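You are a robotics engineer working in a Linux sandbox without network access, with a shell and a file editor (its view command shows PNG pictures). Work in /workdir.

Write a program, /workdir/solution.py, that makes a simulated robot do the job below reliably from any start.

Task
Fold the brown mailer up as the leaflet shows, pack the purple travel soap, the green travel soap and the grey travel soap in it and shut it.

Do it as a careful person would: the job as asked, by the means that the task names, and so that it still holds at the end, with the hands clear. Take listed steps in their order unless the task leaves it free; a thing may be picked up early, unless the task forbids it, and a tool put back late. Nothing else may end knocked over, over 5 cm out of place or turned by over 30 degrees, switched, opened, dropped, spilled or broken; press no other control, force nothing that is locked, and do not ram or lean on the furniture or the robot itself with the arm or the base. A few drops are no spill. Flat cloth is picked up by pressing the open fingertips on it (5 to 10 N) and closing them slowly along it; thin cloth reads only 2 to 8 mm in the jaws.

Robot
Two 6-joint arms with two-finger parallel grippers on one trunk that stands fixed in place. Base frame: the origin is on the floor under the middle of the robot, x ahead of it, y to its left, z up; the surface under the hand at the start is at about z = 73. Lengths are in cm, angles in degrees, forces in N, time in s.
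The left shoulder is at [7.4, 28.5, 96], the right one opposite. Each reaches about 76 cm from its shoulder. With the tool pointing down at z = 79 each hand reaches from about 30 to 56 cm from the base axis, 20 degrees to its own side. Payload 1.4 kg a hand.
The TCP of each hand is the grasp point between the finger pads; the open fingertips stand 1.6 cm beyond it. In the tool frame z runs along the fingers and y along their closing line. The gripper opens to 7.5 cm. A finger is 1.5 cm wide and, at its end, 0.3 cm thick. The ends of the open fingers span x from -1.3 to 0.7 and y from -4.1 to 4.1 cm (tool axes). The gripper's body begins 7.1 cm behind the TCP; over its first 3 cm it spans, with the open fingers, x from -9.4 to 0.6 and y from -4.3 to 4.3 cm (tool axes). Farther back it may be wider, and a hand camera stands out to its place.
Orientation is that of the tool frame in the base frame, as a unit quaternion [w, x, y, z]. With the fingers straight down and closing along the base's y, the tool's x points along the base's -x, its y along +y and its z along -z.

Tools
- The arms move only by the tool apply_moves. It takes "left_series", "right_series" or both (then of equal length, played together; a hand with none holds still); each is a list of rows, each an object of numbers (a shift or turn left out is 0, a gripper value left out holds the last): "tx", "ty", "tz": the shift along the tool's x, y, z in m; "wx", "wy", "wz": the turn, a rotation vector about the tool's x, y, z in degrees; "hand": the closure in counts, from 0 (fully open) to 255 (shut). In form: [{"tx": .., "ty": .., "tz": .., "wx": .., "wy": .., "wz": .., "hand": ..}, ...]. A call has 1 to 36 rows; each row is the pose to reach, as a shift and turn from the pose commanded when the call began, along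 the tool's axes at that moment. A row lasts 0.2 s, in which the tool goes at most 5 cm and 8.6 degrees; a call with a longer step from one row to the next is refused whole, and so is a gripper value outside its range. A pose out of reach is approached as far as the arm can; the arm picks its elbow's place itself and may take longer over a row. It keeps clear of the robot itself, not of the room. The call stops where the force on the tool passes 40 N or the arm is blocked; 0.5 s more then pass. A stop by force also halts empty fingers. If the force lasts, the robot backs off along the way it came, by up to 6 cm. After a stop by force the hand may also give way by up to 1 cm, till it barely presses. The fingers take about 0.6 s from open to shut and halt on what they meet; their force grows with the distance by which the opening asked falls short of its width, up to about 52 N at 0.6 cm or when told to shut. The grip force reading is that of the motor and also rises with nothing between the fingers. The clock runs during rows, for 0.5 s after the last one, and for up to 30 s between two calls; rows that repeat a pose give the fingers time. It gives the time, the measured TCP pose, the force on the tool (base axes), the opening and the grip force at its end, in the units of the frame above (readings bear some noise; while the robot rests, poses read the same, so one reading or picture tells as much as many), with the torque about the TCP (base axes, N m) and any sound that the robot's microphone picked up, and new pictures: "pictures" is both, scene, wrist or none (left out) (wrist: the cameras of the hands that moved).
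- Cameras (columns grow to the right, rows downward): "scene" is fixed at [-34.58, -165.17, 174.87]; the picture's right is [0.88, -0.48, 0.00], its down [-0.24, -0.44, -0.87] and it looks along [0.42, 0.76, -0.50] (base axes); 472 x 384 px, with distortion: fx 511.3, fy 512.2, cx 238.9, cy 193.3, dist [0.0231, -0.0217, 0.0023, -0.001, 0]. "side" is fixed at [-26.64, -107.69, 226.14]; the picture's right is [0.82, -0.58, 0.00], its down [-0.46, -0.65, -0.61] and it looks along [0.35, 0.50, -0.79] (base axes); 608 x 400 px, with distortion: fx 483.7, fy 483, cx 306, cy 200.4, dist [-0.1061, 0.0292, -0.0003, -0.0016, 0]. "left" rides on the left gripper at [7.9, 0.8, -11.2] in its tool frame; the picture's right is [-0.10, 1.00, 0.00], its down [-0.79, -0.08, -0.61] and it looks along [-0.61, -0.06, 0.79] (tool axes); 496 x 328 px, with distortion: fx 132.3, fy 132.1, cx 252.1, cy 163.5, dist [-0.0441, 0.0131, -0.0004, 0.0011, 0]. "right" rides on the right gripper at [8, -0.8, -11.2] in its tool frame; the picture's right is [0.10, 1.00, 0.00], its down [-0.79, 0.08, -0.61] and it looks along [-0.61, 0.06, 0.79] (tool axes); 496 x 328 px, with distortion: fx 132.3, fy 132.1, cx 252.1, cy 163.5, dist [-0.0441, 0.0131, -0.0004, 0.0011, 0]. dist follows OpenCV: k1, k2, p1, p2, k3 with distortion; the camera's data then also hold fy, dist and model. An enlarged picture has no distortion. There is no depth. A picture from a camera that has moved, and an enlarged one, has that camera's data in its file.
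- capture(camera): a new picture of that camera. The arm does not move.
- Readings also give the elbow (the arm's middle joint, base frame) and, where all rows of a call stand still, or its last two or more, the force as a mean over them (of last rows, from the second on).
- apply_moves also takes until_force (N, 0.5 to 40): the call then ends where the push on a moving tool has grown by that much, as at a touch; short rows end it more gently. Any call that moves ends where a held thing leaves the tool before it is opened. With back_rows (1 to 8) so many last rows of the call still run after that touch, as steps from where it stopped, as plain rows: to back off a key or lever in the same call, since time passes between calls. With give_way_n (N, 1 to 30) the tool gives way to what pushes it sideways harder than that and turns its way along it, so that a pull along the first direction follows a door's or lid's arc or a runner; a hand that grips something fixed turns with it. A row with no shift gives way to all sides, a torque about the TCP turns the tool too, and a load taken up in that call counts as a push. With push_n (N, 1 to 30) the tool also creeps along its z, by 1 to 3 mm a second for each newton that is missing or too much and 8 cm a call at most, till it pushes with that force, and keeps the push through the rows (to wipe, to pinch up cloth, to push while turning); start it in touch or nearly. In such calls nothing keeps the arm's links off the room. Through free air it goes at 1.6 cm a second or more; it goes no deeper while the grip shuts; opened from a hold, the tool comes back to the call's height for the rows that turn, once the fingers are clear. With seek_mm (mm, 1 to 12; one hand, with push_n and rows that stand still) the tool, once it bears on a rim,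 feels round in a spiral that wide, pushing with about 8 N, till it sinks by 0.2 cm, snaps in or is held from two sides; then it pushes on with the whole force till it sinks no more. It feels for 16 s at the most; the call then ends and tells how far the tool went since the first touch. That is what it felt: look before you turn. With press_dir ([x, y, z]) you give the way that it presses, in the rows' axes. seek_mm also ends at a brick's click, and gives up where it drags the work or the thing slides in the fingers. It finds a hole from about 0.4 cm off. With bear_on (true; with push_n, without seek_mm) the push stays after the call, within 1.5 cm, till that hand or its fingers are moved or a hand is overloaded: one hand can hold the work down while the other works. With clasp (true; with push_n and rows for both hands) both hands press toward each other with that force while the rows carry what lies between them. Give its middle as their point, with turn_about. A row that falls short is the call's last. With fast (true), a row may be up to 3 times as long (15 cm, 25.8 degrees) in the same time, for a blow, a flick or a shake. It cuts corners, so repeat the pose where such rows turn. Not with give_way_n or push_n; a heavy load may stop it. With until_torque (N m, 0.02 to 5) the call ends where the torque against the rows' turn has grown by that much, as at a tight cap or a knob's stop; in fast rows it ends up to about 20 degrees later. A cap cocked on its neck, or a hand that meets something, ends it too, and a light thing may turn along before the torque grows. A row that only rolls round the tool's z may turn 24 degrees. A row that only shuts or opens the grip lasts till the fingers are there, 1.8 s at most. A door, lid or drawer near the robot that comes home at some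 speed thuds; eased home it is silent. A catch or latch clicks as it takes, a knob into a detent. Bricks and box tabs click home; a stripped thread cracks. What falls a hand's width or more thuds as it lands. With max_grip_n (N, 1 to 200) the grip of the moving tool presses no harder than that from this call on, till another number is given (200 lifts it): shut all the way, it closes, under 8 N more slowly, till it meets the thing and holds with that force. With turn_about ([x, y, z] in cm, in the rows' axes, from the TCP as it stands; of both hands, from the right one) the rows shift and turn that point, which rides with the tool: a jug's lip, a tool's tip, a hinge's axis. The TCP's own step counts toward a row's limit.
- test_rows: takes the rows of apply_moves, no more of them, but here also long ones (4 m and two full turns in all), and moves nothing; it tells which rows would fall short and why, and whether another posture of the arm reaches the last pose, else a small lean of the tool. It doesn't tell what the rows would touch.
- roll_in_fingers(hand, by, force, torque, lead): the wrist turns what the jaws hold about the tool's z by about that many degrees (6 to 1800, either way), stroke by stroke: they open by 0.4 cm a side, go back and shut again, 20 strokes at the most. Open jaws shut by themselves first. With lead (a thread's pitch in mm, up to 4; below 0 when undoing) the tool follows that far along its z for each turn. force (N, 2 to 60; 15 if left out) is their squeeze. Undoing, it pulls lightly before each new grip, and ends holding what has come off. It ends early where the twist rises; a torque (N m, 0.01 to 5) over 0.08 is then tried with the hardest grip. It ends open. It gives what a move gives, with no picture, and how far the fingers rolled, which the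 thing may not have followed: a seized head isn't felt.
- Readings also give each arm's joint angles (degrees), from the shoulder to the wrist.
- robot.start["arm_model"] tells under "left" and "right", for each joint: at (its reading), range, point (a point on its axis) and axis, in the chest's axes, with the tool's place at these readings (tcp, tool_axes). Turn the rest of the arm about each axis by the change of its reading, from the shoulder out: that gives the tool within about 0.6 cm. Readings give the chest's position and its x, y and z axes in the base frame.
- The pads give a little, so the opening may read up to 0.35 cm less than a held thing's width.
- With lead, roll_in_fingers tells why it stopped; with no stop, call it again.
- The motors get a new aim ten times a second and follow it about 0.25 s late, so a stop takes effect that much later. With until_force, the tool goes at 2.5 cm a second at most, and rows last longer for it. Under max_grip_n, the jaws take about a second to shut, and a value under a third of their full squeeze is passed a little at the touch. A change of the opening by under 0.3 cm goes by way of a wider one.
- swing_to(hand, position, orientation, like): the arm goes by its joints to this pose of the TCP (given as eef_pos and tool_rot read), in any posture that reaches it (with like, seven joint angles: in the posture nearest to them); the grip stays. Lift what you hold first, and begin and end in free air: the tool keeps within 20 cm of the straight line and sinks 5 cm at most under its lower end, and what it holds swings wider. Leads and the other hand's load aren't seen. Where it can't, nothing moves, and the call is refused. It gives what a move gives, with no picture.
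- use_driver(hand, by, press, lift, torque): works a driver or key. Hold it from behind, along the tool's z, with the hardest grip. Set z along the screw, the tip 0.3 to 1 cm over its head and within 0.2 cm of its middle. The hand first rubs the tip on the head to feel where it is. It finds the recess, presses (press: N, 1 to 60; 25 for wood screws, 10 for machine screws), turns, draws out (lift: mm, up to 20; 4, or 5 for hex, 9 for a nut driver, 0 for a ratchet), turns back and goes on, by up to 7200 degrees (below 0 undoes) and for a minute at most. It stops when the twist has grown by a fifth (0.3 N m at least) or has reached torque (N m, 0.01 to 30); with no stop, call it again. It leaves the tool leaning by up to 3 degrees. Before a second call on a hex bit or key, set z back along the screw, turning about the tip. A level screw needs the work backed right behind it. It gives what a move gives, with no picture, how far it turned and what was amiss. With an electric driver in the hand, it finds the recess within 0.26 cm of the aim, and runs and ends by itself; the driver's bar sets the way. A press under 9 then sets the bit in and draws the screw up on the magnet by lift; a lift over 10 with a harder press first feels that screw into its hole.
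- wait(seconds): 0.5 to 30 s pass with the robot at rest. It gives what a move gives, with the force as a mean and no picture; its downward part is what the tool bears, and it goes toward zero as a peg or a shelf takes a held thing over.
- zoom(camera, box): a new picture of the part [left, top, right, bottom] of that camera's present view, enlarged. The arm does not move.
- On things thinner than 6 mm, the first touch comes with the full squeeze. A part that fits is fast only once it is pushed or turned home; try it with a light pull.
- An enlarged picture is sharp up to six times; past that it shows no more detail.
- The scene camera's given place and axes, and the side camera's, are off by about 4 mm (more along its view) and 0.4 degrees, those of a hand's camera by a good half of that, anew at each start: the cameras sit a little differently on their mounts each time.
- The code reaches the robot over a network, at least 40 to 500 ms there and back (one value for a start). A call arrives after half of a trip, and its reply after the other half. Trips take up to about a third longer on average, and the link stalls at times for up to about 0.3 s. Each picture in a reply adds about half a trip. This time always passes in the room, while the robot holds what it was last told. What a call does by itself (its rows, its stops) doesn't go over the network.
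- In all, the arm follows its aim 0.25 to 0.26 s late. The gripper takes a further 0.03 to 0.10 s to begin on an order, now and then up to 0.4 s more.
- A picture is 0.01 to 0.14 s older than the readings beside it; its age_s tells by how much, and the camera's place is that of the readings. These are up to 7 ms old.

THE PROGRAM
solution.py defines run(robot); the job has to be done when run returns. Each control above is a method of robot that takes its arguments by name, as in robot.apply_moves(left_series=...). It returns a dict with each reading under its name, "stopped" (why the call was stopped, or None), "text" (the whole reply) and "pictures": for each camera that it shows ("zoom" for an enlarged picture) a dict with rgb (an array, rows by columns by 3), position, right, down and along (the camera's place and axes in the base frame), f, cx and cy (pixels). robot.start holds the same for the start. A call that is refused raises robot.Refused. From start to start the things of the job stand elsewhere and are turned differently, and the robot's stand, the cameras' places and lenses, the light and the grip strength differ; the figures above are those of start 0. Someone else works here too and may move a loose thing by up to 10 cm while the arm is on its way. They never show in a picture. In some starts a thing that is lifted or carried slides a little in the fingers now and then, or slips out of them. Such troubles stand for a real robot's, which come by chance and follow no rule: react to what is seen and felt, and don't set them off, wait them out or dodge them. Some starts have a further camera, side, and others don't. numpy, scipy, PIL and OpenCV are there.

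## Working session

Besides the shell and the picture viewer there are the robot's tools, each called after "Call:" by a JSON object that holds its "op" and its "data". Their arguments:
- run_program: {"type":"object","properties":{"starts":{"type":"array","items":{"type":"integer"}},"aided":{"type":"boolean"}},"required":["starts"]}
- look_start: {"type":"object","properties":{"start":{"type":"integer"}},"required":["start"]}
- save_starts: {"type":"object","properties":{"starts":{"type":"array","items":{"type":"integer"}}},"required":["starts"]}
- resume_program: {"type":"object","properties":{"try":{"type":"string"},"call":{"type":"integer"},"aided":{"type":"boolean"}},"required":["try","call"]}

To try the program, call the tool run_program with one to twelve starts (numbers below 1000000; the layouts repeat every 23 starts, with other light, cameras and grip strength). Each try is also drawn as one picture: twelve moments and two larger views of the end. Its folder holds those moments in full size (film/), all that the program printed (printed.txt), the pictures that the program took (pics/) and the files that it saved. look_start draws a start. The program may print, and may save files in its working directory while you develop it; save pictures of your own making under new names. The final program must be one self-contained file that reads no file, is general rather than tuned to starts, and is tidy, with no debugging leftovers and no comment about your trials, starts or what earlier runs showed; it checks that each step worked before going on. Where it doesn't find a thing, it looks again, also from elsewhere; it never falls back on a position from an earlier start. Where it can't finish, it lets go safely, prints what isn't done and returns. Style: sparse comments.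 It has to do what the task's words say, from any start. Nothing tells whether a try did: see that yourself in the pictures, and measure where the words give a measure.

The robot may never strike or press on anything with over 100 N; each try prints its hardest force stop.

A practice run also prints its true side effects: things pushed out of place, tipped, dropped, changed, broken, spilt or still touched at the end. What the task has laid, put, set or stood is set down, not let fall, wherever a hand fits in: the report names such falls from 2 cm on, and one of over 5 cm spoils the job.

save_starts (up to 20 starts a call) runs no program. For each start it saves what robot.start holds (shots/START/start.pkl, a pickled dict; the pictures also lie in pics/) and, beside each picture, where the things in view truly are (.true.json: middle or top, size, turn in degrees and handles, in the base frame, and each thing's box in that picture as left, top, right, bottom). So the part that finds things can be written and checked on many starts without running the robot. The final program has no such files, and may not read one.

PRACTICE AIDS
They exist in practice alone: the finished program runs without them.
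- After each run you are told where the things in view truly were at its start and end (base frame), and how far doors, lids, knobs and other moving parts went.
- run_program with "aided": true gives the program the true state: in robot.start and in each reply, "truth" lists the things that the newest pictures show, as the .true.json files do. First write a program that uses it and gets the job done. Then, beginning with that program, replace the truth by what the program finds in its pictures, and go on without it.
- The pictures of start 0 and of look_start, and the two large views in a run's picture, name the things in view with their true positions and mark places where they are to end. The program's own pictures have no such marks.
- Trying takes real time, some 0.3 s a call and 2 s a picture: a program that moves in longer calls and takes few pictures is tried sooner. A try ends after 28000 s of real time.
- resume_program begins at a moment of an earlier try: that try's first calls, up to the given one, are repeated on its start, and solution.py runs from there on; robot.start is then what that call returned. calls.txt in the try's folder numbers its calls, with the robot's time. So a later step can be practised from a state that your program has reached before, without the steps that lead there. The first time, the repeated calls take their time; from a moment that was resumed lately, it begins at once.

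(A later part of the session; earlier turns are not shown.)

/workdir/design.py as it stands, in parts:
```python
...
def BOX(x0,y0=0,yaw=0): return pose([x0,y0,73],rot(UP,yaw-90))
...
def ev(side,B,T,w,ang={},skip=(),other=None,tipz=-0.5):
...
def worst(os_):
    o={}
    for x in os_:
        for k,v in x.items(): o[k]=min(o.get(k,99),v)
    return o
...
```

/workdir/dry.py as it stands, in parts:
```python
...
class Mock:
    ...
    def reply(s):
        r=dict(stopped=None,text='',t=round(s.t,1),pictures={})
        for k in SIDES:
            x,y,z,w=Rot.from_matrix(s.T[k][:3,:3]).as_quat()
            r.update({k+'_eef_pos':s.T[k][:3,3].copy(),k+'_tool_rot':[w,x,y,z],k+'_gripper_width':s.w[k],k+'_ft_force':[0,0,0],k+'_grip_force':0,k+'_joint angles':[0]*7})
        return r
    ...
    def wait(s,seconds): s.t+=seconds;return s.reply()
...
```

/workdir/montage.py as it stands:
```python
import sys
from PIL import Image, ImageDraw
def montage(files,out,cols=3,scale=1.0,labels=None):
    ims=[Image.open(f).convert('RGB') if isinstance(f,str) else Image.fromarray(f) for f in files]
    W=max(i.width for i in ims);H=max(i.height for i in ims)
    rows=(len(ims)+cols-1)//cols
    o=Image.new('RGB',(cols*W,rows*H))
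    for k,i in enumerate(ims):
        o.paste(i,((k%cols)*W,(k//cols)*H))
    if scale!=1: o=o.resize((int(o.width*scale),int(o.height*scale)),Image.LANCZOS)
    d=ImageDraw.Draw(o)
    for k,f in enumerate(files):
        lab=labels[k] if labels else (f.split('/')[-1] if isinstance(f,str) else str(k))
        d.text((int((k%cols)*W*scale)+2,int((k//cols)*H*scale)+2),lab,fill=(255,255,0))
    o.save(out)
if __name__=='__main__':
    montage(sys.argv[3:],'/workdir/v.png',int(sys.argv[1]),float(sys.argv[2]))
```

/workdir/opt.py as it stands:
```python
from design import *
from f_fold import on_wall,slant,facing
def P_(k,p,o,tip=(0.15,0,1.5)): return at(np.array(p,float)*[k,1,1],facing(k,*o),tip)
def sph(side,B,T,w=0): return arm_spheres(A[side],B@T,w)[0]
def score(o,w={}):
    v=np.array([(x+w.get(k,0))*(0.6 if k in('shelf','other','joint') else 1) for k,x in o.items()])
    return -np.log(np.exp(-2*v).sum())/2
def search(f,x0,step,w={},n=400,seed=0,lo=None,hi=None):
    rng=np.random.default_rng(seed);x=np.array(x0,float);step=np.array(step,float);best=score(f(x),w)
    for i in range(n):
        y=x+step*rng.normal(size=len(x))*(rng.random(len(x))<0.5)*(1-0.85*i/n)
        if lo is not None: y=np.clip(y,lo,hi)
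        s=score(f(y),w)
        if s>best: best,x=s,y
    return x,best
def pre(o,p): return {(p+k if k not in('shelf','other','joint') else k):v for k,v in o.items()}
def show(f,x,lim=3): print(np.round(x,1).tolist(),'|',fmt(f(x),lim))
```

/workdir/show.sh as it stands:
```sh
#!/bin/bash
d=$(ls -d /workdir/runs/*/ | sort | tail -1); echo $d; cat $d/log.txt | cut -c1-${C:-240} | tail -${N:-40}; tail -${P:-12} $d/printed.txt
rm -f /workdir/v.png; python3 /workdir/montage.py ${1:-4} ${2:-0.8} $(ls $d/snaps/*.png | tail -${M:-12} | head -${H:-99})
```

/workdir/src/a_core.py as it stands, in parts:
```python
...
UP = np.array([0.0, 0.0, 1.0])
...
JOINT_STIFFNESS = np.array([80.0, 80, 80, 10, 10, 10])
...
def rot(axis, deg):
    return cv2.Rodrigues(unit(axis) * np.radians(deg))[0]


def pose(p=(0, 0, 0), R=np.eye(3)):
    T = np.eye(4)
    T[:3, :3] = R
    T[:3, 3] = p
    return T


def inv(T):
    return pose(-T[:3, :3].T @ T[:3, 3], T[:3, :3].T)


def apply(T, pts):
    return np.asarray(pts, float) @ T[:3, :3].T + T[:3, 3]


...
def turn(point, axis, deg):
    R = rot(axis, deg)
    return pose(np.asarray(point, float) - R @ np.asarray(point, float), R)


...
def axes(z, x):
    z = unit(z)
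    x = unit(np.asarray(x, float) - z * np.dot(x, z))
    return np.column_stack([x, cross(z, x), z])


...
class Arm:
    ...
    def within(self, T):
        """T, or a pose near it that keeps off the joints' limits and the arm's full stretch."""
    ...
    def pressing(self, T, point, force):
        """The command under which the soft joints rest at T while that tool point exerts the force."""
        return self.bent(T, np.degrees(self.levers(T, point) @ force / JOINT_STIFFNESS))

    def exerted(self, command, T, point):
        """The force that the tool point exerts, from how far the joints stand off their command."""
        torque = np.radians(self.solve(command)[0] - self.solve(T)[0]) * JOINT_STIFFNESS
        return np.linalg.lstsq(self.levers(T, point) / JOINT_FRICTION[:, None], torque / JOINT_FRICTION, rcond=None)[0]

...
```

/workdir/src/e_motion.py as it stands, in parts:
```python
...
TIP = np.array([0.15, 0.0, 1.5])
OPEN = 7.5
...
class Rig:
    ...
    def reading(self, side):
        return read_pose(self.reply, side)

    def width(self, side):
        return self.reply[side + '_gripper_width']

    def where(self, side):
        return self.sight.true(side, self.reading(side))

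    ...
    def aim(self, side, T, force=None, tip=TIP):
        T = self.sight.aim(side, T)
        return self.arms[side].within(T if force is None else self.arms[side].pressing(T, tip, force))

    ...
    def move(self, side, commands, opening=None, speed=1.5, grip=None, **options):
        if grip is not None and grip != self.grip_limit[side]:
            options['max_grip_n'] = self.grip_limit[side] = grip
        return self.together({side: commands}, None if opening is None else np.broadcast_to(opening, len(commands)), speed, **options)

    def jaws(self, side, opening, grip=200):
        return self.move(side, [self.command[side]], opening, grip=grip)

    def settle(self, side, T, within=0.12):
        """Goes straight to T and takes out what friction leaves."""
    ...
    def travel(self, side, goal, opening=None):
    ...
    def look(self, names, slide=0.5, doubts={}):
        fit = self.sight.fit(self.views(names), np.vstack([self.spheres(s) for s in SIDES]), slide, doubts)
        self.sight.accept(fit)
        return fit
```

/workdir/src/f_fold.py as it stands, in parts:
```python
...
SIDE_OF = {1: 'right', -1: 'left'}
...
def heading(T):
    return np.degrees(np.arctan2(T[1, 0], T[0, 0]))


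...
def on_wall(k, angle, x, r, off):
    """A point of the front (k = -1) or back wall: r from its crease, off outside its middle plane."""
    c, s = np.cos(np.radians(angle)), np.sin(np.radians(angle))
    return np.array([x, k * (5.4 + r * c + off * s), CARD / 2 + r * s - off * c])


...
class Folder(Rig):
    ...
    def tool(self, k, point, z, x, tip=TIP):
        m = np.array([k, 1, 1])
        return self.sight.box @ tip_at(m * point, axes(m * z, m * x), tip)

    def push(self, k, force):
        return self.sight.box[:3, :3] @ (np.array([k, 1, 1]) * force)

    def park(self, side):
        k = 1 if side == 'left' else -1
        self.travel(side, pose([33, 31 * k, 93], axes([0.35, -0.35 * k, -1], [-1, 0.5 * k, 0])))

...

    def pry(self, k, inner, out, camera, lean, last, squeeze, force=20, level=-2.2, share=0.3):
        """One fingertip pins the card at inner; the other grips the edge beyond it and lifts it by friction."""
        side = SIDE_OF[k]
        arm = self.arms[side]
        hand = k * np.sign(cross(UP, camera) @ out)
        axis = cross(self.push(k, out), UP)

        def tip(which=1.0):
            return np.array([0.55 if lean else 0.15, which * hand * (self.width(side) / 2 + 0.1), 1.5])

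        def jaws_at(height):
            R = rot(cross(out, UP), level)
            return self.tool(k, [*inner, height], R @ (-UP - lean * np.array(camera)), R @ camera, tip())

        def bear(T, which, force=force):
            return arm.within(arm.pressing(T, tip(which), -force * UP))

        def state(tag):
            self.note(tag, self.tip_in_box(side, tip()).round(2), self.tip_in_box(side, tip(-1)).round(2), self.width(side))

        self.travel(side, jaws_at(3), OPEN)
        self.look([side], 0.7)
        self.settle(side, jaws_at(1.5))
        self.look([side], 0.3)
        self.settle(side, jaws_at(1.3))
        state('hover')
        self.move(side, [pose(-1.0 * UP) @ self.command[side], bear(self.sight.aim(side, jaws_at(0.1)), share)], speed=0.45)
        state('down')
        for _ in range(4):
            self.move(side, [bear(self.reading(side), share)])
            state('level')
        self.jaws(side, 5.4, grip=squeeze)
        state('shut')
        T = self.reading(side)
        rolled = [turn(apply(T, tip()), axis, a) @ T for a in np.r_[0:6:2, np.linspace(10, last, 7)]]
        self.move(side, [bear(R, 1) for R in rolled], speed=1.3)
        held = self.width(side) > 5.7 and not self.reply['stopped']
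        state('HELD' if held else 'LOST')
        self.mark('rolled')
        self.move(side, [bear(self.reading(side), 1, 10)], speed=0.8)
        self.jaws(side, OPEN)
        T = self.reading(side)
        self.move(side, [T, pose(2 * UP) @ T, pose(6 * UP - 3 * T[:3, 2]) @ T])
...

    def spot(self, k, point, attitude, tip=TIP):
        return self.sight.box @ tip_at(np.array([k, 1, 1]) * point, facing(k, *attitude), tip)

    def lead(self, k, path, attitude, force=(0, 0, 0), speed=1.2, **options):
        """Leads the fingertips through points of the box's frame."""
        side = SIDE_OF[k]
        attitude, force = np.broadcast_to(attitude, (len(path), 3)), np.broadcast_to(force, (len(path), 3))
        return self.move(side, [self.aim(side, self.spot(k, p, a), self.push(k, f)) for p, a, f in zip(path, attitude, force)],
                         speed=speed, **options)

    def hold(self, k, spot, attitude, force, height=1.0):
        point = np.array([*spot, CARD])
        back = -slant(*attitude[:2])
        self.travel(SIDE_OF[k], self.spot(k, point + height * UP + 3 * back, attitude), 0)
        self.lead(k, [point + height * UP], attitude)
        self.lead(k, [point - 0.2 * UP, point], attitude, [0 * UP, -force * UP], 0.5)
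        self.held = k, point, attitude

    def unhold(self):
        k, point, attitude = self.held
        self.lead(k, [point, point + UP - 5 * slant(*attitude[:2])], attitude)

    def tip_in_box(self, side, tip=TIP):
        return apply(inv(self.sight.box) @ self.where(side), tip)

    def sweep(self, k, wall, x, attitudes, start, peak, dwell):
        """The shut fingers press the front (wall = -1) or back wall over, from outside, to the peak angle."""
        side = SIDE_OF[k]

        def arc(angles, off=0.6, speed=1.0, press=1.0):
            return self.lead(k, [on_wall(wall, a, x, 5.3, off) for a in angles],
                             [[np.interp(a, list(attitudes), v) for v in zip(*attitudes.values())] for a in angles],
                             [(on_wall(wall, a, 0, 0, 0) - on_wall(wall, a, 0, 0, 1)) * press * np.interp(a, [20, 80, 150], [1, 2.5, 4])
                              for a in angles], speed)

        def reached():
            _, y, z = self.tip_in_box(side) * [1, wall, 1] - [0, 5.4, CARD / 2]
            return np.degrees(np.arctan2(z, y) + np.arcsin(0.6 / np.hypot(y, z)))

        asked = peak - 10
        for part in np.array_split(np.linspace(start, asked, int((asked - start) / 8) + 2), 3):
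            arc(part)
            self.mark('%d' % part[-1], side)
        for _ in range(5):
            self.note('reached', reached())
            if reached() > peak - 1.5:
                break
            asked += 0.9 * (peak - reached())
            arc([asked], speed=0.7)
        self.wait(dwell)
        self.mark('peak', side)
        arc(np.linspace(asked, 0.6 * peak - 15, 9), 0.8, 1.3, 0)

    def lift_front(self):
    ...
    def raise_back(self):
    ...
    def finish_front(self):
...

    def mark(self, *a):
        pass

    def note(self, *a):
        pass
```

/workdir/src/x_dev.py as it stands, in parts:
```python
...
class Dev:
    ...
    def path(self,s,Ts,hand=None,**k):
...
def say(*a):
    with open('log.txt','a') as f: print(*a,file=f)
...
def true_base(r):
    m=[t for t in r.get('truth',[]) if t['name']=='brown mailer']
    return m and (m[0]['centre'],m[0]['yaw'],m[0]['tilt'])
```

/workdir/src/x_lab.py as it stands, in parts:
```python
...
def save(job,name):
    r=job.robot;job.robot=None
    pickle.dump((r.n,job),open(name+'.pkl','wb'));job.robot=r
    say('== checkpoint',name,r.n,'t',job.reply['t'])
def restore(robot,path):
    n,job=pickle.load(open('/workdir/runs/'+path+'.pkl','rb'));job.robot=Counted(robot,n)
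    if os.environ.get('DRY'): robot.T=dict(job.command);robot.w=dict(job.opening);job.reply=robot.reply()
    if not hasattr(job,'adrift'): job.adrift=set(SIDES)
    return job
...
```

```bash
cd /workdir; N=70 ./show.sh 4 0.7
```

```text
/workdir/runs/050_start14/
--- -5.2 0.5 10 20
pin -5.31 -5.54 tilt -0.14 shut 7.18 | 2: 1/0 w7.18 5: 3/3 w7.18 9: 7/7 w7.15 14: 12/12 w7.15 20: 17/17 w7.13
--- -5.2 0 10 20
  File "solution.py", line 9, in run
    pry(j,1,(-6,y),[0,-1,0],[1,0,0],lean,R,sq,force=P,shots=sh)
    ~~~^^^^^^^^^^^^^^^^^^^^^^^^^^^^^^^^^^^^^^^^^^^^^^^^^^^^^^^^
  File "/workdir/src/x_pry.py", line 8, in pry
    self.travel(side,jaws_at(2.5),OPEN);self.look([side],0.7)
    ~~~~~~~~~~~^^^^^^^^^^^^^^^^^^^^^^^^
  File "/workdir/src/e_motion.py", line 189, in travel
    way = self.route(side, goal, self.width(side))
  File "/workdir/src/e_motion.py", line 141, in route
    raise Trouble('the %s hand cannot reach its place' % side)
e_motion.Trouble: the right hand cannot reach its place
```

View /workdir/v.png

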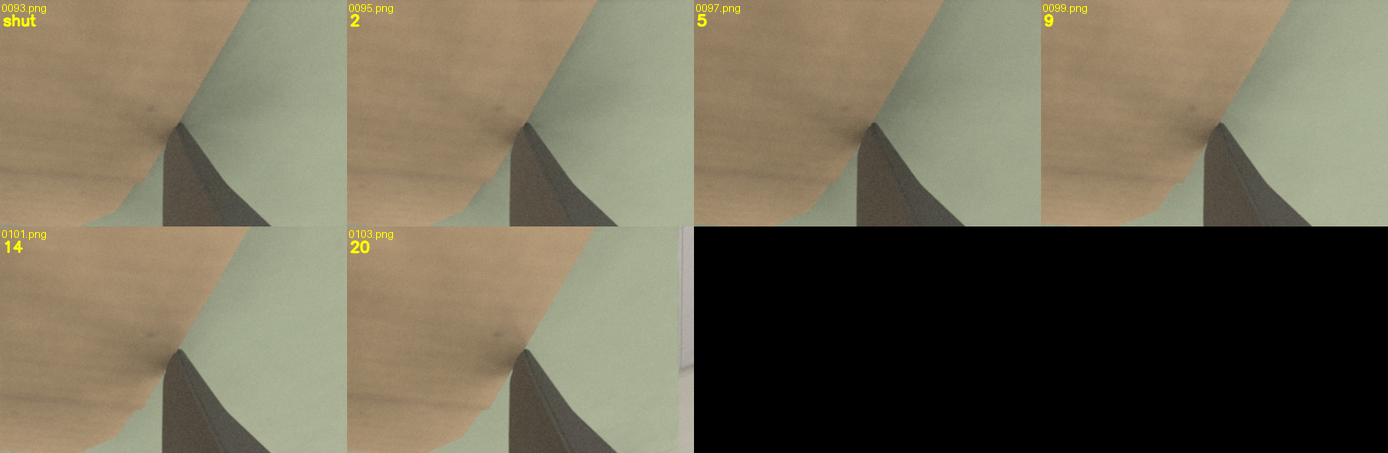

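```bash
cd /workdir; python3 - <<'E'
s=open('src/f_fold.py').read()
a=s.index("        self.travel(side, jaws_at(3), OPEN)");b=s.index("        T = self.reading(side)\n        rolled")
s=s[:a]+'''        self.travel(side, jaws_at(2.5), OPEN)
        self.look([side], 0.7)
        self.settle(side, jaws_at(1.3))
        self.move(side, [pose(-1.0 * UP) @ self.command[side], bear(self.sight.aim(side, jaws_at(0.1)), share)], speed=0.45)
        for left in (2, 1, 0):
            for _ in range(2):
                self.move(side, [bear(self.reading(side), share)])
            state('level')
            self.jaws(side, 5.4, grip=squeeze)
            state('shut')
            short = OPEN - self.width(side)
            if short < 0.42 or short > 1.8 or not left:
                break
            T = self.reading(side)
            raised = turn(apply(T, tip(-1)), axis, -4) @ T
            stepped = pose(self.push(k, out) * -short / 2)
            self.move(side, [bear(raised, -1, 14), bear(stepped @ raised, -1, 14)], [5.4, OPEN], speed=0.8)
            state('open')
            self.move(side, [bear(stepped @ T, share)], speed=0.8)
'''+s[b:]
open('src/f_fold.py','w').write(s)
E
cat > solution.py <<'E'
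import sys
sys.path.insert(0,'/workdir/src')
from x_lab import *
def run(robot):
    j=restore(robot,'048_start14/dragged');S=j.sight
    for i in range(3):
        if j.pry(1,(-4.5,-5.65),[0,-1,0],[1,0,0],0.5,52,10,force=20) or os.environ.get('DRY'): break
    S.angles['front']=20
    j.mark('pried')
    save(j,'pried')
    if j.robot.truth.get('front',20)<10: return
    j.lift_front();j.mark('half');S.angles['front']=j.robot.truth.get('front',50)
    save(j,'half')
    if os.environ.get('DRY'):
        j.raise_back();S.angles['back']=88;j.finish_front()
E
python3 dry.py 14
```

```text
   ! 92 apply_moves None ['MARGIN right -6.4 [ 32. 123.  14.  75.  51. -44.]']
   ! 94 apply_moves None ['MARGIN right -5.9 [ 32. 123.  14.  74.  53. -45.]']
   ! 95 apply_moves None ['MARGIN right -5.3 [ 32. 123.  14.  73.  55. -46.]']
   ! 96 apply_moves None ['MARGIN right -5.3 [ 32. 123.  14.  73.  55. -46.]']
== checkpoint pried 97 t 23.7
== checkpoint half 116 t 50.7
robot time 144 cpu 2
```

Call:
{"op": "resume_program", "data": {"try": "048_start14", "call": 83, "aided": true}}

```text
start 14: the program ran to its end; ended at 204 s after 45 calls; force stops 0; side effects: none; picture: runs/051_start14/film.png
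truly, at the start (base frame, cm): brown mailer middle [46.9, -2.9, 73.1], turned -85.0 degrees; travel soap middle [42.4, 25.9, 73.9], turned 11.0 degrees; brown mailer inside top [47.3, -2.8, 73.3], turned -85.0 degrees; travel soap middle [54.5, 37.3, 73.9], turned 102.0 degrees; travel soap middle [49.8, -45.8, 73.9], turned -98.0 degrees; brown mailer left front ear middle [36.9, 8.7, 73.1], turned to -0.0 degrees (shut 90.0, open 0.0); brown mailer left wall top middle [45.2, 15.0, 73.1], turned to 0.0 degrees (shut 90.0, open 0.0); brown mailer left inner wall middle [44.9, 19.0, 73.1], turned to 0.0 degrees (shut 90.0, open 0.0); brown mailer left outer wall middle [45.6, 11.1, 73.1], turned to -0.0 degrees (shut 90.0, open 0.0); brown mailer front wall middle [37.9, -3.7, 73.1], turned to -0.0 degrees (shut 90.0, open 0.0); brown mailer right front ear middle [39.1, -16.0, 73.1], turned to -0.0 degrees (shut 90.0, open 0.0); brown mailer left back ear middle [54.6, 10.3, 73.1], turned to 0.0 degrees (shut 90.0, open 0.0); brown mailer right outer wall middle [48.1, -16.8, 73.1], turned to -0.0 degrees (shut 90.0, open 0.0); brown mailer right wall top middle [48.5, -20.8, 73.1], turned to 0.0 degrees (shut 90.0, open 0.0); brown mailer right inner wall middle [48.8, -24.7, 73.1], turned to 0.0 degrees (shut 90.0, open 0.0); brown mailer back wall middle [55.9, -2.0, 73.1], turned to -0.0 degrees (shut 90.0, open 0.0)
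truly, at the end (base frame, cm): brown mailer middle [45.5, 2.3, 73.1], turned -126.0 degrees; travel soap middle [42.0, 46.9, 73.9], turned 11.0 degrees; brown mailer inside top [45.8, 2.0, 73.3], turned -126.0 degrees; travel soap middle [54.5, 37.3, 73.9], turned 102.0 degrees; travel soap middle [49.8, -45.8, 73.9], turned -98.0 degrees; brown mailer left front ear middle [46.3, 16.9, 75.6], turned to 0.7 degrees (shut 90.0, open 0.0); brown mailer front wall middle [39.0, 6.9, 75.7], turned to 43.9 degrees (shut 90.0, open 0.0); brown mailer back wall middle [52.9, -3.0, 73.2], turned to 0.0 degrees (shut 90.0, open 0.0); brown mailer right outer wall middle [37.3, -9.1, 73.2], turned to 0.0 degrees (shut 90.0, open 0.0); brown mailer right back ear middle [45.5, -13.0, 73.2], turned to 0.1 degrees (shut 90.0, open 0.0); brown mailer right front ear middle [31.8, -3.2, 75.6], turned to 0.1 degrees (shut 90.0, open 0.0); brown mailer right wall top middle [35.0, -12.4, 73.2], turned to 0.1 degrees (shut 90.0, open 0.0); brown mailer lid middle [60.1, -8.2, 73.2], turned to -0.0 degrees (shut 90.0, open 0.0); brown mailer right inner wall middle [32.7, -15.6, 73.2], turned to -0.0 degrees (shut 90.0, open 0.0); brown mailer left outer wall middle [53.7, 13.6, 73.2], turned to 0.0 degrees (shut 90.0, open 0.0); brown mailer right lid wing middle [53.1, -17.8, 73.2], turned to 0.0 degrees (shut 90.0, open 0.0)
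truly, parts that move: brown mailer left front ear turns from 90 (shut) to 0 (open) degrees: -0 at the start, -0.7 to 1 on the way, 0.7 at the end; brown mailer left wall top turns from 90 (shut) to 0 (open) degrees: 0 at the start, 0 to 0.3 on the way, 0.3 at the end; brown mailer left inner wall turns from 90 (shut) to 0 (open) degrees: 0 at the start, -0.1 to 0 on the way, -0.1 at the end; brown mailer left outer wall turns from 90 (shut) to 0 (open) degrees: -0 at the start, -0 to 0.1 on the way, 0 at the end; brown mailer front wall turns from 90 (shut) to 0 (open) degrees: -0 at the start, -0 to 82.3 on the way, 43.9 at the end; brown mailer right front ear turns from 90 (shut) to 0 (open) degrees: -0 at the start, -0 to 0.1 on the way, 0.1 at the end; brown mailer left back ear turns from 90 (shut) to 0 (open) degrees: 0 at the start, 0 to 0.2 on the way, 0.2 at the end; brown mailer right outer wall turns from 90 (shut) to 0 (open) degrees: -0 at the start, -0 to 0.1 on the way, 0 at the end
```

```bash
cd /workdir; N=70 ./show.sh 4 0.7
```

```text
/workdir/runs/051_start14/
      level [-3.99 -5.95 -0.17] [ -4.04 -13.63  -0.29] 7.49
      shut [-3.97 -6.46 -0.16] [ -4.03 -13.14  -0.3 ] 6.48
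      open [-4.12 -5.36  0.58] [ -4.22 -13.02  -0.12] 7.49
      level [-3.81 -5.4  -0.18] [ -4.   -13.09  -0.32] 7.49
      shut [-3.79 -5.48 -0.19] [ -3.99 -12.99  -0.31] 7.32
      HELD [-4.18 -5.36 -0.42] [ -4.33 -10.07   4.94] 6.94
# 101 rolled ([45.0, 2.8], 73.1, -123.0, 0) {'front': 50}
   ! 102 apply_moves stopped in row 5 (right hand): the held thing left the tool; the commanded pose is now the measured one ['stopped in row 5 (right hand): the held thing left the tool; the commanded pose is now the measured one']
# 105 pried ([44.9, 2.8], 73.2, -123.0, 0) {'front': 19}
== checkpoint pried 105 t 169.3
# 114 under ([45.1, 2.7], 73.1, -123.0, 0) {'ear_fL': -1, 'front': 17}
      tip [ -7.36 -12.12   0.61] F [ 4.4  6.2 -3. ] w 0.0
# 116 40 ([45.4, 2.3], 73.1, -125.0, 0) {'front': 39}
      tip [ -7.34 -10.16   2.9 ] F [ 4.1  5.9 -2.2] w 0.0
# 118 62 ([45.4, 2.2], 73.1, -125.0, 0) {'ear_fL': 1, 'front': 56}
      tip [-7.4  -8.59  4.23] F [ 3.1  4.3 -1.3] w 0.0
# 120 85 ([45.5, 2.2], 73.1, -125.0, 0) {'ear_fL': 1, 'front': 75}
      tip [-7.36 -6.48  5.24] F [ 2.3  3.5 -1.1] w 0.0
      reached 84.67162622169387
      reached 92.4314071533697
      reached 94.27675769183635
# 124 peak ([45.5, 2.2], 73.1, -126.0, 0) {'ear_fL': 1, 'front': 82}
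      tip [-7.14 -5.6   5.28] F [ 1.7  4.4 -1.2] w 0.0
# 128 half ([45.5, 2.3], 73.1, -126.0, 0) {'ear_fL': 1, 'front': 44}
== checkpoint half 128 t 203.3
```

```bash
cd /workdir; cat >> src/x_lab.py <<'E'
def check(job,names=('left','right','scene'),slide=1.0,doubts={}):
    r=job.robot;r.truth={}
    f=job.look(names,slide,doubts);S=job.sight;b=true_base(r.last)
    say('  look',S.box[:2,3].round(2),round(heading(S.box),1),'true',b and (b[0][:2],b[1]),'share %.2f'%f.share,{k:(round(S.angles[k]),round(f.doubts[k]),r.truth.get(k) and round(r.truth[k])) for k in doubts})
    return f
E
cat > solution.py <<'E'
import sys
sys.path.insert(0,'/workdir/src')
from x_lab import *
def run(robot):
    j=restore(robot,'051_start14/half');S=j.sight
    j.park('right');check(j,doubts={'front':10})
    j.raise_back();j.mark('done');S.angles['back']=88
    save(j,'back')
E
python3 dry.py 14
```

```text
== checkpoint back 156 t 53.7
robot time 54 cpu 1
```

Call:
{"op": "resume_program", "data": {"try": "051_start14", "call": 128, "aided": true}}

```text
start 14: the program ran to its end; ended at 262 s after 28 calls; force stops 1, the hardest at 40 N; side effects: none; picture: runs/052_start14/film.png
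truly, at the start (base frame, cm): brown mailer middle [46.9, -2.9, 73.1], turned -85.0 degrees; travel soap middle [42.4, 25.9, 73.9], turned 11.0 degrees; brown mailer inside top [47.3, -2.8, 73.3], turned -85.0 degrees; travel soap middle [54.5, 37.3, 73.9], turned 102.0 degrees; travel soap middle [49.8, -45.8, 73.9], turned -98.0 degrees; brown mailer left front ear middle [36.9, 8.7, 73.1], turned to -0.0 degrees (shut 90.0, open 0.0); brown mailer left wall top middle [45.2, 15.0, 73.1], turned to 0.0 degrees (shut 90.0, open 0.0); brown mailer left inner wall middle [44.9, 19.0, 73.1], turned to 0.0 degrees (shut 90.0, open 0.0); brown mailer left outer wall middle [45.6, 11.1, 73.1], turned to -0.0 degrees (shut 90.0, open 0.0); brown mailer front wall middle [37.9, -3.7, 73.1], turned to -0.0 degrees (shut 90.0, open 0.0); brown mailer right front ear middle [39.1, -16.0, 73.1], turned to -0.0 degrees (shut 90.0, open 0.0); brown mailer left back ear middle [54.6, 10.3, 73.1], turned to 0.0 degrees (shut 90.0, open 0.0); brown mailer right outer wall middle [48.1, -16.8, 73.1], turned to -0.0 degrees (shut 90.0, open 0.0); brown mailer right wall top middle [48.5, -20.8, 73.1], turned to 0.0 degrees (shut 90.0, open 0.0); brown mailer right inner wall middle [48.8, -24.7, 73.1], turned to 0.0 degrees (shut 90.0, open 0.0); brown mailer back wall middle [55.9, -2.0, 73.1], turned to -0.0 degrees (shut 90.0, open 0.0)
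truly, at the end (base frame, cm): brown mailer middle [45.9, 3.3, 73.5], turned -124.0 degrees; travel soap middle [42.0, 46.9, 73.9], turned 11.0 degrees; brown mailer inside top [46.2, 3.0, 73.6], turned -124.0 degrees; travel soap middle [54.5, 37.3, 73.9], turned 102.0 degrees; travel soap middle [49.8, -45.8, 73.9], turned -98.0 degrees; brown mailer right back ear middle [46.7, -11.5, 74.7], turned to 38.6 degrees (shut 90.0, open 0.0); brown mailer right outer wall middle [38.1, -8.4, 73.5], turned to 0.1 degrees (shut 90.0, open 0.0); brown mailer right wall top middle [35.9, -11.7, 73.5], turned to 0.0 degrees (shut 90.0, open 0.0); brown mailer right lid wing middle [54.5, -16.1, 74.9], turned to 37.2 degrees (shut 90.0, open 0.0); brown mailer front wall middle [39.0, 7.8, 76.0], turned to 34.6 degrees (shut 90.0, open 0.0); brown mailer left front ear middle [45.9, 18.1, 76.0], turned to 0.7 degrees (shut 90.0, open 0.0); brown mailer right inner wall middle [33.8, -15.0, 73.5], turned to -0.1 degrees (shut 90.0, open 0.0); brown mailer left outer wall middle [53.6, 14.9, 73.5], turned to 0.1 degrees (shut 90.0, open 0.0); brown mailer back wall middle [53.4, -1.7, 73.2], turned to 4.2 degrees (shut 90.0, open 0.0); brown mailer right front ear middle [32.2, -2.6, 76.0], turned to 0.1 degrees (shut 90.0, open 0.0); brown mailer left wall top middle [55.8, 18.3, 73.5], turned to 0.2 degrees (shut 90.0, open 0.0)
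truly, parts that move: brown mailer left front ear turns from 90 (shut) to 0 (open) degrees: -0 at the start, -0.7 to 1 on the way, 0.7 at the end; brown mailer left wall top turns from 90 (shut) to 0 (open) degrees: 0 at the start, 0 to 0.3 on the way, 0.2 at the end; brown mailer left inner wall turns from 90 (shut) to 0 (open) degrees: 0 at the start, -0.1 to 0 on the way, -0.1 at the end; brown mailer left outer wall turns from 90 (shut) to 0 (open) degrees: -0 at the start, -0 to 4.3 on the way, 0.1 at the end; brown mailer front wall turns from 90 (shut) to 0 (open) degrees: -0 at the start, -0 to 82.3 on the way, 34.6 at the end; brown mailer right front ear turns from 90 (shut) to 0 (open) degrees: -0 at the start, -0 to 0.1 on the way, 0.1 at the end; brown mailer left back ear turns from 90 (shut) to 0 (open) degrees: 0 at the start, 0 to 0.2 on the way, 0.2 at the end; brown mailer right outer wall turns from 90 (shut) to 0 (open) degrees: -0 at the start, -0 to 1.1 on the way, 0.1 at the end
```

```bash
cd /workdir; N=70 ./show.sh 4 0.8
```

```text
/workdir/runs/052_start14/
  look [45.66  2.4 ] -125.8 true ([45.5, 2.3], -126.0) share 0.91 {'front': (43, 1, 44)}
# 135 seesaw ([44.9, 2.8], 75.4, -125.0, 24) {'front': 24, 'ear_fL': 1}
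      tip [ -0.03 -10.68   0.52] F [ 0.2  0.1 -4.6] w 0.0
# 138 under ([44.9, 2.8], 75.4, -125.0, 24) {'front': 24, 'ear_fL': 1}
      tip [ 7.48 12.28  1.02] F [-0.5 -0.1 -0.5] w 0.0
# 140 lowered ([44.9, 2.8], 75.4, -125.0, 23) {'front': 34, 'wingR': 2, 'ear_fL': 1}
# 144 holding ([45.2, 2.6], 74.6, -125.0, 16) {'front': 34, 'wingR': 14, 'back': 8, 'ear_fL': 1, 'outerL': 3}
      tip [-2.16 -2.82  0.85] F [  0.8   1.  -14. ] w 0.0
# 146 59 ([45.1, 2.7], 74.9, -125.0, 19) {'ear_bR': 22, 'front': 34, 'wingR': 15, 'back': 20, 'ear_fL': 1, 'outerL': 4, 'outerR': 1, 'lid': 1}
      tip [7.95 9.39 3.48] F [-5.5 -3.1 -1.1] w 0.0
# 148 98 ([45.0, 2.7], 74.9, -126.0, 19) {'ear_bR': 54, 'front': 34, 'outerR': 1, 'back': 21, 'wingR': 32, 'ear_fL': 1, 'outerL': 4, 'lid': 1}
      tip [8.78 6.02 3.51] F [-6.7 -5.3 -2.3] w 0.0
# 150 138 ([43.8, 3.3], 74.0, -133.0, 9) {'ear_bR': 69, 'front': 34, 'back': 20, 'ear_fL': 1, 'wingR': 67, 'outerL': 2, 'lid': 4}
      tip [10.32  3.14  1.07] F [-8.6 -6.8 -3.5] w 0.0
      reached 172.08957064018534
# 152 peak ([43.8, 3.4], 74.0, -133.0, 9) {'ear_bR': 69, 'front': 34, 'back': 20, 'ear_fL': 1, 'wingR': 67, 'outerL': 2, 'lid': 4}
      tip [10.2   3.07  1.09] F [-7.9 -6.6 -2.8] w 0.0
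   ! 154 apply_moves stopped in row 5 (left hand): the force on the tool passed its limit at 40 N (the readings are from after the stop); the commanded pose is now the measured one ['stopped in row 5 (left hand): the force on the tool passe
# 156 done ([45.9, 3.3], 73.5, -124.0, 3) {'ear_bR': 39, 'wingR': 37, 'front': 35, 'ear_fL': 1, 'back': 4}
== checkpoint back 156 t 261.5
```

View /workdir/v.png

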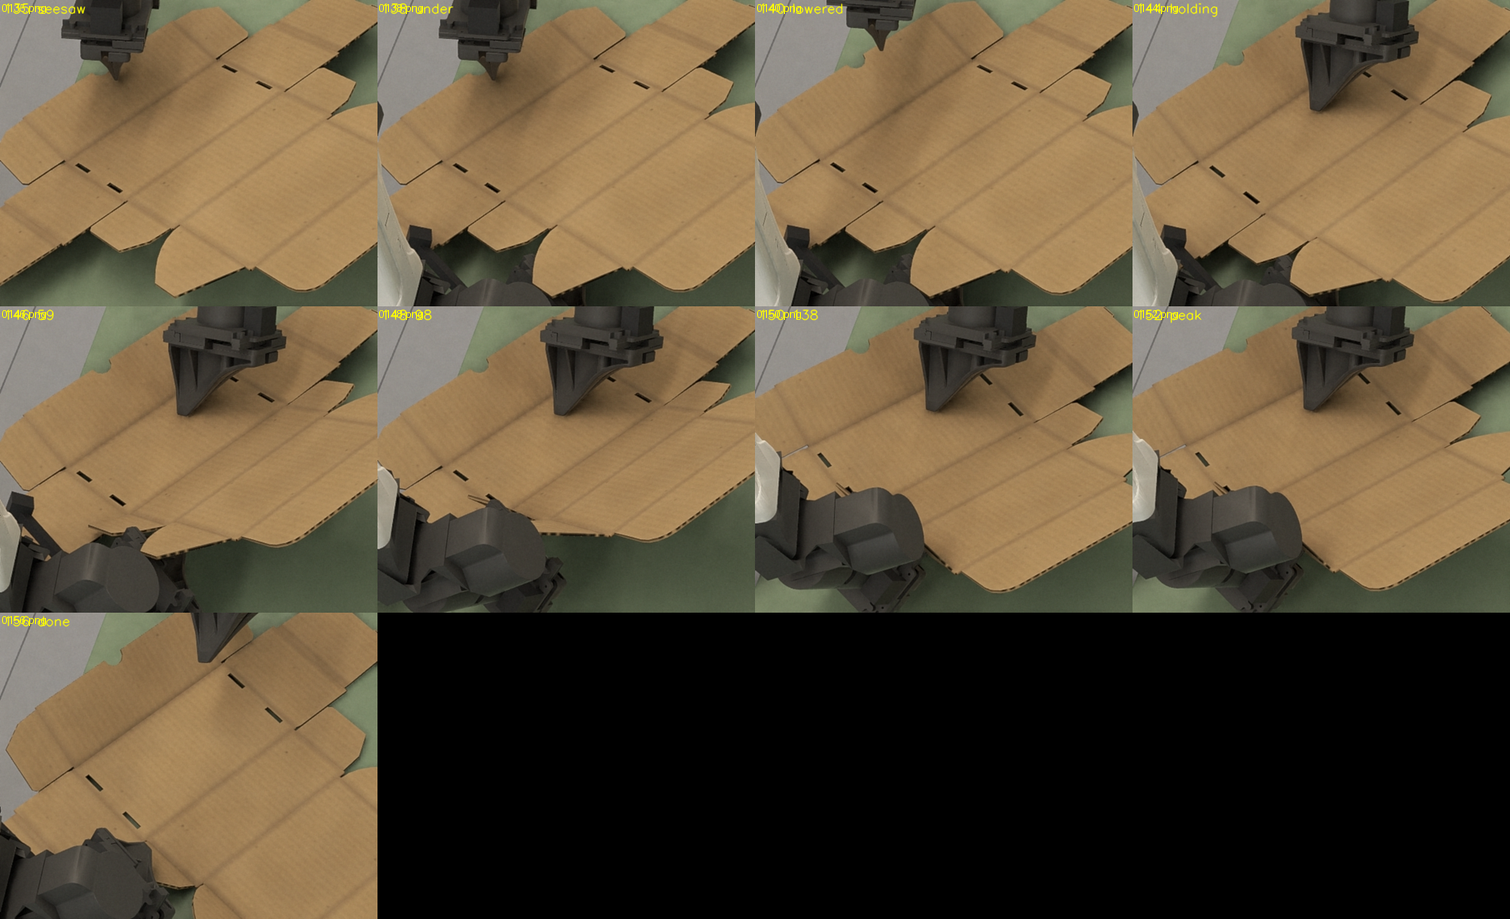

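```bash
cd /workdir; cat > g5.py <<'E'
from opt import *
import sys
Bs=[BOX(36,3,-35),BOX(46,3,-35)]
def H(x):
    o=[]
    for B in Bs:
        T=P_(-1,(-3,-1,.3),x[:3])
        o.append(ev('left',B,T,0,{'front':28,'back':148,'lid':-float(sys.argv[2]),'wingL':0}))
    return worst(o)
def R(a,e):
    def f(x):
        return worst([ev('right',B,P_(1,on_wall(1,a,8.3,6.2,0.6),x[:3]),0,{'front':30,'back':a,'ear_bR':e,'wingR':e},skip=('back',)) for B in Bs])
    return f
if sys.argv[1]=='H':
  for x0 in ([120,40,90],[120,50,0],[150,40,90],[120,40,-60],[100,40,120]):
    x,s=search(H,x0,[10,5,20],{},200);show(H,x)
else:
  for a,e in ((33,25),(33,18),(50,20),(65,12),(80,5),(100,0),(125,0),(150,0)):
    x,s=search(R(a,e),[180,20,90],[5,4,10],{'back':1.2,'ear_bR':0.7,'wingR':0.7,'lid':1},150,lo=[160,0,40],hi=[200 if a<110 else 210,50,140]);print(a,e,end=' ');show(R(a,e),x)
E
(python3 g5.py H 15 > b.txt &) ; time python3 g5.py D; cat b.txt
```

```text
33 25 [199.8, 12.6, 79.3] | ear_bR -0.2 back -0.1 lid 0.1 wingR 0.2 table 1.2 tuck 2.5 joint 3.9
33 18 [185.9, 21.3, 99.8] | ear_bR -0.3 wingR -0.3 back -0.3 lid 0.1 table 1.3 joint 3.9
50 20 [193.2, 13.5, 79.3] | ear_bR -0.1 back -0.0 lid 0.3 wingR 0.5 table 2.8 joint 3.0
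65 12 [200.0, 11.0, 79.7] | ear_bR 0.2 back 0.3 lid 0.5 wingR 0.7 joint 3.7
80 5 [200.0, 13.3, 97.7] | ear_bR 0.3 lid 0.4 back 0.5 wingR 0.6 joint 4.0
100 0 [200.0, 16.3, 80.5] | ear_bR 0.5 lid 0.5 back 0.7 wingR 0.8 joint 4.8
125 0 [210.0, 50.0, 140.0] | lid 0.5 wingR 0.8 ear_bR 1.1 back 1.4 joint 7.4
150 0 [210.0, 50.0, 132.3] | lid 0.5 wingR 1.0 ear_bR 1.2 back 1.7 joint 8.0
[110.3, 41.8, 84.1] | tuck -1.5 lid -1.4 wingL -0.2 back 0.1 front 0.7 table 1.2 ear_bL 2.9 joint 6.1
[122.7, 50.8, 23.5] | lid -1.0 tuck -0.4 back -0.4 front 1.3 table 1.4 joint 8.8
[161.1, 61.1, 26.9] | lid -0.8 back -0.5 wingL 0.7 tuck 1.1 table 1.7 joint 5.2
[128.9, 41.8, -60.0] | tuck -1.3 lid -1.0 wingL 0.3 wingR 1.1 table 1.1 front 1.3 back 1.4 ear_fL 2.4 joint 5.3
[98.9, 54.5, 120.3] | tuck -1.5 lid -1.3 front -0.3 wingR 0.1 joint 0.3 table 0.9 back 1.3 wingL 1.8
real	0m5.077s
user	0m4.849s
sys	0m0.060s
```

```bash
cd /workdir; python3 - <<'E'
s=open('src/a_core.py').read()
s=s.replace('''    def exerted(''','''    def stiffness(self, T, point):
        """Newtons per centimetre by which that tool point is pushed aside."""
        levers = self.levers(T, point)
        return np.linalg.inv(100 * levers.T / JOINT_STIFFNESS @ levers)

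    def exerted(''')
open('src/a_core.py','w').write(s)
s=open('src/f_fold.py').read()
a=s.index("    def pry(");b=s.index("    def spot(")
s=s[:a]+'''    def pry(self, x, last, dwell):
        """One fingertip pins the front crease; the other grips the wall's edge and lifts it by friction."""
        arm, flat = self.arms['right'], self.sight.angles['front'] < 8
        level, share = (-2.2, 0.3) if flat else (2, 1)
        axis, out = -self.sight.box[:3, 0], -self.sight.box[:3, 1]

        def tip(which=1.0):
            return np.array([0.55, -which * (self.width('right') / 2 + 0.1), 1.5])

        def jaws_at(height):
            R = rot([-1, 0, 0], level)
            return self.tool(1, [x, -5.55 if flat else -5.3, height], R @ [-0.5, 0, -1], R @ [1, 0, 0], [0.55, -3.85, 1.5])

        def bear(T, which, force=20):
            return arm.within(arm.pressing(T, tip(which), -force * UP))

        def state(tag):
            self.note(tag, self.tip_in_box('right', tip()).round(2), self.tip_in_box('right', tip(-1)).round(2), self.width('right'))

        self.travel('right', jaws_at(2.5 if flat else 5), OPEN)
        self.look(['right'], 0.7, {'front': 3})
        self.settle('right', jaws_at(1.3))
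        self.move('right', [pose(-UP) @ self.command['right'], bear(self.sight.aim('right', jaws_at(0.1)), share)], speed=0.45)
        for left in (2, 1, 0):
            for _ in range(2 * flat):
                self.move('right', [bear(self.reading('right'), share)])
            self.jaws('right', 5.0, grip=10)
            state('shut')
            short = OPEN - self.width('right')
            if not (flat and left and 0.42 < short < 1.8):
                break
            T = self.reading('right')
            raised, step = turn(apply(T, tip(-1)), axis, -4) @ T, pose(-out * short / 2)
            self.move('right', [bear(raised, -1, 14), bear(step @ raised, -1, 14)], [5.0, OPEN], speed=0.8)
            self.move('right', [bear(step @ T, share)], speed=0.8)
        T = self.reading('right')
        self.move('right', [bear(turn(apply(T, tip()), axis, a) @ T, 1) for a in np.r_[0:6:2, np.linspace(10, last, 7)]], speed=1.3)
        held = self.width('right') > 5.5 and not self.reply['stopped']
        state('HELD' if held else 'LOST')
        self.mark('rolled')
        if held and dwell:
            self.wait(dwell)
        self.jaws('right', OPEN)
        T = self.reading('right')
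        self.move('right', [T, pose(2 * UP) @ T, pose(6 * UP - 3 * T[:3, 2]) @ T])
        return held

'''+s[b:]
a=s.index("    def sweep(");b=s.index("    def mark")
s=s[:a]+'''    def guide(self, k, point, attitude, limit, gain=0.7, speed=1.0):
        """A step against an unknown load: what the tip is left short of its point adds to its push."""
        side = SIDE_OF[k]
        T = self.spot(k, point, attitude)
        self.move(side, [self.aim(side, T, self.effort)], speed=speed)
        miss = apply(T, TIP) - apply(self.where(side), TIP)
        self.effort = self.effort + gain * self.arms[side].stiffness(T, TIP) @ miss
        self.effort *= min(1, limit / np.linalg.norm(self.effort).clip(1e-9))
        return np.linalg.norm(miss)

    def sweep(self, k, wall, x, attitudes, start, peak, dwell):
        """The shut fingers press the front (wall = -1) or back wall over, from outside, to the peak angle."""
        side = SIDE_OF[k]

        def attitude(angle):
            return [np.interp(angle, list(attitudes), v) for v in zip(*attitudes.values())]

        def load(angle):
            return self.push(k, (on_wall(wall, angle, 0, 0, 0) - on_wall(wall, angle, 0, 0, 1)) * angle / 20)

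        self.effort, last = np.zeros(3), 0
        for i, angle in enumerate(np.r_[np.linspace(start, peak, int((peak - start) / 12) + 2), [peak] * 4]):
            self.effort, last = self.effort + load(angle) - load(last), angle
            miss = self.guide(k, on_wall(wall, angle, x, 6.1, 0.6), attitude(angle), 15)
            self.note(round(angle), self.tip_in_box(side).round(1), round(miss, 2), (self.sight.box[:3, :3].T @ self.effort).round(1))
            if i % 3 == 1:
                self.mark('%d' % angle)
            if angle == peak and miss < 0.25:
                break
        self.wait(dwell)
        self.mark('peak', side)
        angles = np.linspace(peak, 0.6 * peak - 15, 9)
        self.lead(k, [on_wall(wall, a, x, 6.1, 0.8) for a in angles], [attitude(a) for a in angles],
                  [self.sight.box[:3, :3].T @ load(a) * [k, 1, 1] * max(0, 1 - i / 5) for i, a in enumerate(angles)])

    def raise_back(self):
        rest, presser, rod = self.sight.angles['front'], (135, 66, 0), (190, 17, 90)
        arc = [on_wall(-1, a, 0, 5.3, -0.25) for a in np.linspace(rest + 8, 0, 7)]
        self.travel('left', self.spot(-1, arc[0] + 4 * UP, presser), 0)
        self.lead(-1, arc[:1], presser)
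        self.lead(-1, arc, presser, np.outer(np.linspace(0, 4, 7), -UP), 0.3)
        self.mark('seesaw', 'left')
        under = on_wall(1, 30, 8.3, 6.1, 0.6)
        flat, outside = self.sight.box, self.spot(1, under + [11, 0, 0], rod)
        self.sight.box = flat @ turn([0, -5.4, 0], [1, 0, 0], rest - 20)
        self.travel('right', outside, 0)
        self.sight.box = flat
        self.lead(1, [under], rod)
        self.mark('under', 'right')
        self.lead(-1, arc[::-1] + [arc[0] + 3 * UP], presser, speed=0.8)
        self.mark('lowered')
        self.hold(-1, (-3, -1), (128, 43, -55), 20, 3)
        self.mark('holding', 'left')
        self.sweep(1, 1, 8.3, {40: rod, 100: (198, 20, 90), 150: (205, 42, 110)}, 42, 148, 12)
        self.lead(1, [on_wall(1, 70, 19, 8, 0.8)], (194, 20, 90))
        self.unhold()

    def finish_front(self):
        self.hold(1, (3.5, 3.4), (146, 63, -35), 16)
        attitudes = {30: (122, 30, 70), 150: (115, 54, 90)}
        start = self.sight.angles['front'] - 5
        self.travel('left', self.spot(-1, on_wall(-1, start - 10, 4, 10, 0.8), attitudes[30]), 0)
        self.sweep(-1, -1, 3.5, attitudes, start, 148, 12)
        self.lead(-1, [on_wall(-1, 70, 5, 10, 1)], attitudes[30])
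        self.unhold()

'''+s[b:]
open('src/f_fold.py','w').write(s)
E
cat > solution.py <<'E'
import sys
sys.path.insert(0,'/workdir/src')
from x_lab import *
DRY=os.environ.get('DRY')
def run(robot):
    j=restore(robot,'048_start14/dragged');S=j.sight
    j.pry(3.5,50,0);S.angles['front']=19
    j.pry(3.5,55,4);S.angles['front']=38
    j.park('right');check(j,doubts={'front':10})
    save(j,'half')
    if S.angles['front']<30: return
    j.raise_back();j.mark('done');S.angles['back']=88
    save(j,'back')
    if DRY: j.finish_front()
E
python3 dry.py 14;python3 -c "
import sys;sys.path.insert(0,'src')
from f_fold import *
R=rot([-1,0,0],-2.2);print(axes(R@[-.5,0,-1],R@[1,0,0]).round(2))"
```

```text
== checkpoint half 108 t 45.2
== checkpoint back 145 t 111.4
robot time 163 cpu 2
[[ 0.89 -0.   -0.45]
 [ 0.02 -1.    0.03]
 [-0.45 -0.04 -0.89]]
```

Call:
{"op": "resume_program", "data": {"try": "048_start14", "call": 83, "aided": true}}

```text
start 14: the program ran to its end; ended at 260 s after 67 calls; force stops 0; side effects: none; picture: runs/053_start14/film.png
truly, at the start (base frame, cm): brown mailer middle [46.9, -2.9, 73.1], turned -85.0 degrees; travel soap middle [42.4, 25.9, 73.9], turned 11.0 degrees; brown mailer inside top [47.3, -2.8, 73.3], turned -85.0 degrees; travel soap middle [54.5, 37.3, 73.9], turned 102.0 degrees; travel soap middle [49.8, -45.8, 73.9], turned -98.0 degrees; brown mailer left front ear middle [36.9, 8.7, 73.1], turned to -0.0 degrees (shut 90.0, open 0.0); brown mailer left wall top middle [45.2, 15.0, 73.1], turned to 0.0 degrees (shut 90.0, open 0.0); brown mailer left inner wall middle [44.9, 19.0, 73.1], turned to 0.0 degrees (shut 90.0, open 0.0); brown mailer left outer wall middle [45.6, 11.1, 73.1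], turned to -0.0 degrees (shut 90.0, open 0.0); brown mailer front wall middle [37.9, -3.7, 73.1], turned to -0.0 degrees (shut 90.0, open 0.0); brown mailer right front ear middle [39.1, -16.0, 73.1], turned to -0.0 degrees (shut 90.0, open 0.0); brown mailer left back ear middle [54.6, 10.3, 73.1], turned to 0.0 degrees (shut 90.0, open 0.0); brown mailer right outer wall middle [48.1, -16.8, 73.1], turned to -0.0 degrees (shut 90.0, open 0.0); brown mailer right wall top middle [48.5, -20.8, 73.1], turned to 0.0 degrees (shut 90.0, open 0.0); brown mailer right inner wall middle [48.8, -24.7, 73.1], turned to 0.0 degrees (shut 90.0, open 0.0); brown mailer back wall middle [55.9, -2.0, 73.1], turned to -0.0 degrees (shut 90.0, open 0.0)
truly, at the end (base frame, cm): brown mailer middle [45.7, 8.7, 73.1], turned -156.0 degrees; travel soap middle [42.0, 46.9, 73.9], turned 11.0 degrees; brown mailer inside top [45.9, 8.3, 73.3], turned -156.0 degrees; travel soap middle [54.5, 37.3, 73.9], turned 102.0 degrees; travel soap middle [49.8, -45.8, 73.9], turned -98.0 degrees; brown mailer right lid wing middle [41.2, -10.7, 79.9], turned to 1.3 degrees (shut 90.0, open 0.0); brown mailer right outer wall middle [32.9, 3.0, 73.2], turned to 0.1 degrees (shut 90.0, open 0.0); brown mailer right back ear middle [37.7, -3.8, 75.4], turned to 10.0 degrees (shut 90.0, open 0.0); brown mailer back wall middle [49.2, 0.9, 75.1], turned to 32.2 degrees (shut 90.0, open 0.0); brown mailer front wall middle [42.3, 16.5, 75.0], turned to 30.2 degrees (shut 90.0, open 0.0); brown mailer right front ear middle [31.0, 11.4, 74.9], turned to 0.1 degrees (shut 90.0, open 0.0); brown mailer right wall top middle [29.3, 1.4, 73.2], turned to 0.1 degrees (shut 90.0, open 0.0); brown mailer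 tuck flap middle [55.0, -12.5, 84.5], turned to 0.0 degrees (shut 90.0, open 0.0); brown mailer right inner wall middle [25.7, -0.1, 73.2], turned to -0.0 degrees (shut 90.0, open 0.0); brown mailer lid middle [52.2, -6.0, 79.9], turned to 0.6 degrees (shut 90.0, open 0.0); brown mailer left back ear middle [60.5, 6.0, 75.0], turned to 0.1 degrees (shut 90.0, open 0.0)
truly, parts that move: brown mailer left front ear turns from 90 (shut) to 0 (open) degrees: -0 at the start, -0 to 0.1 on the way, 0.1 at the end; brown mailer left wall top turns from 90 (shut) to 0 (open) degrees: 0 at the start, 0 to 0.3 on the way, 0.2 at the end; brown mailer left inner wall turns from 90 (shut) to 0 (open) degrees: 0 at the start, -0.1 to 0 on the way, -0.1 at the end; brown mailer left outer wall turns from 90 (shut) to 0 (open) degrees: -0 at the start, -0 to 1.9 on the way, 0.5 at the end; brown mailer front wall turns from 90 (shut) to 0 (open) degrees: -0 at the start, -0 to 69.2 on the way, 30.2 at the end; brown mailer right front ear turns from 90 (shut) to 0 (open) degrees: -0 at the start, -0 to 0.1 on the way, 0.1 at the end; brown mailer left back ear turns from 90 (shut) to 0 (open) degrees: 0 at the start, 0 to 0.1 on the way, 0.1 at the end; brown mailer right outer wall turns from 90 (shut) to 0 (open) degrees: -0 at the start, -0.1 to 0.9 on the way, 0.1 at the end
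```

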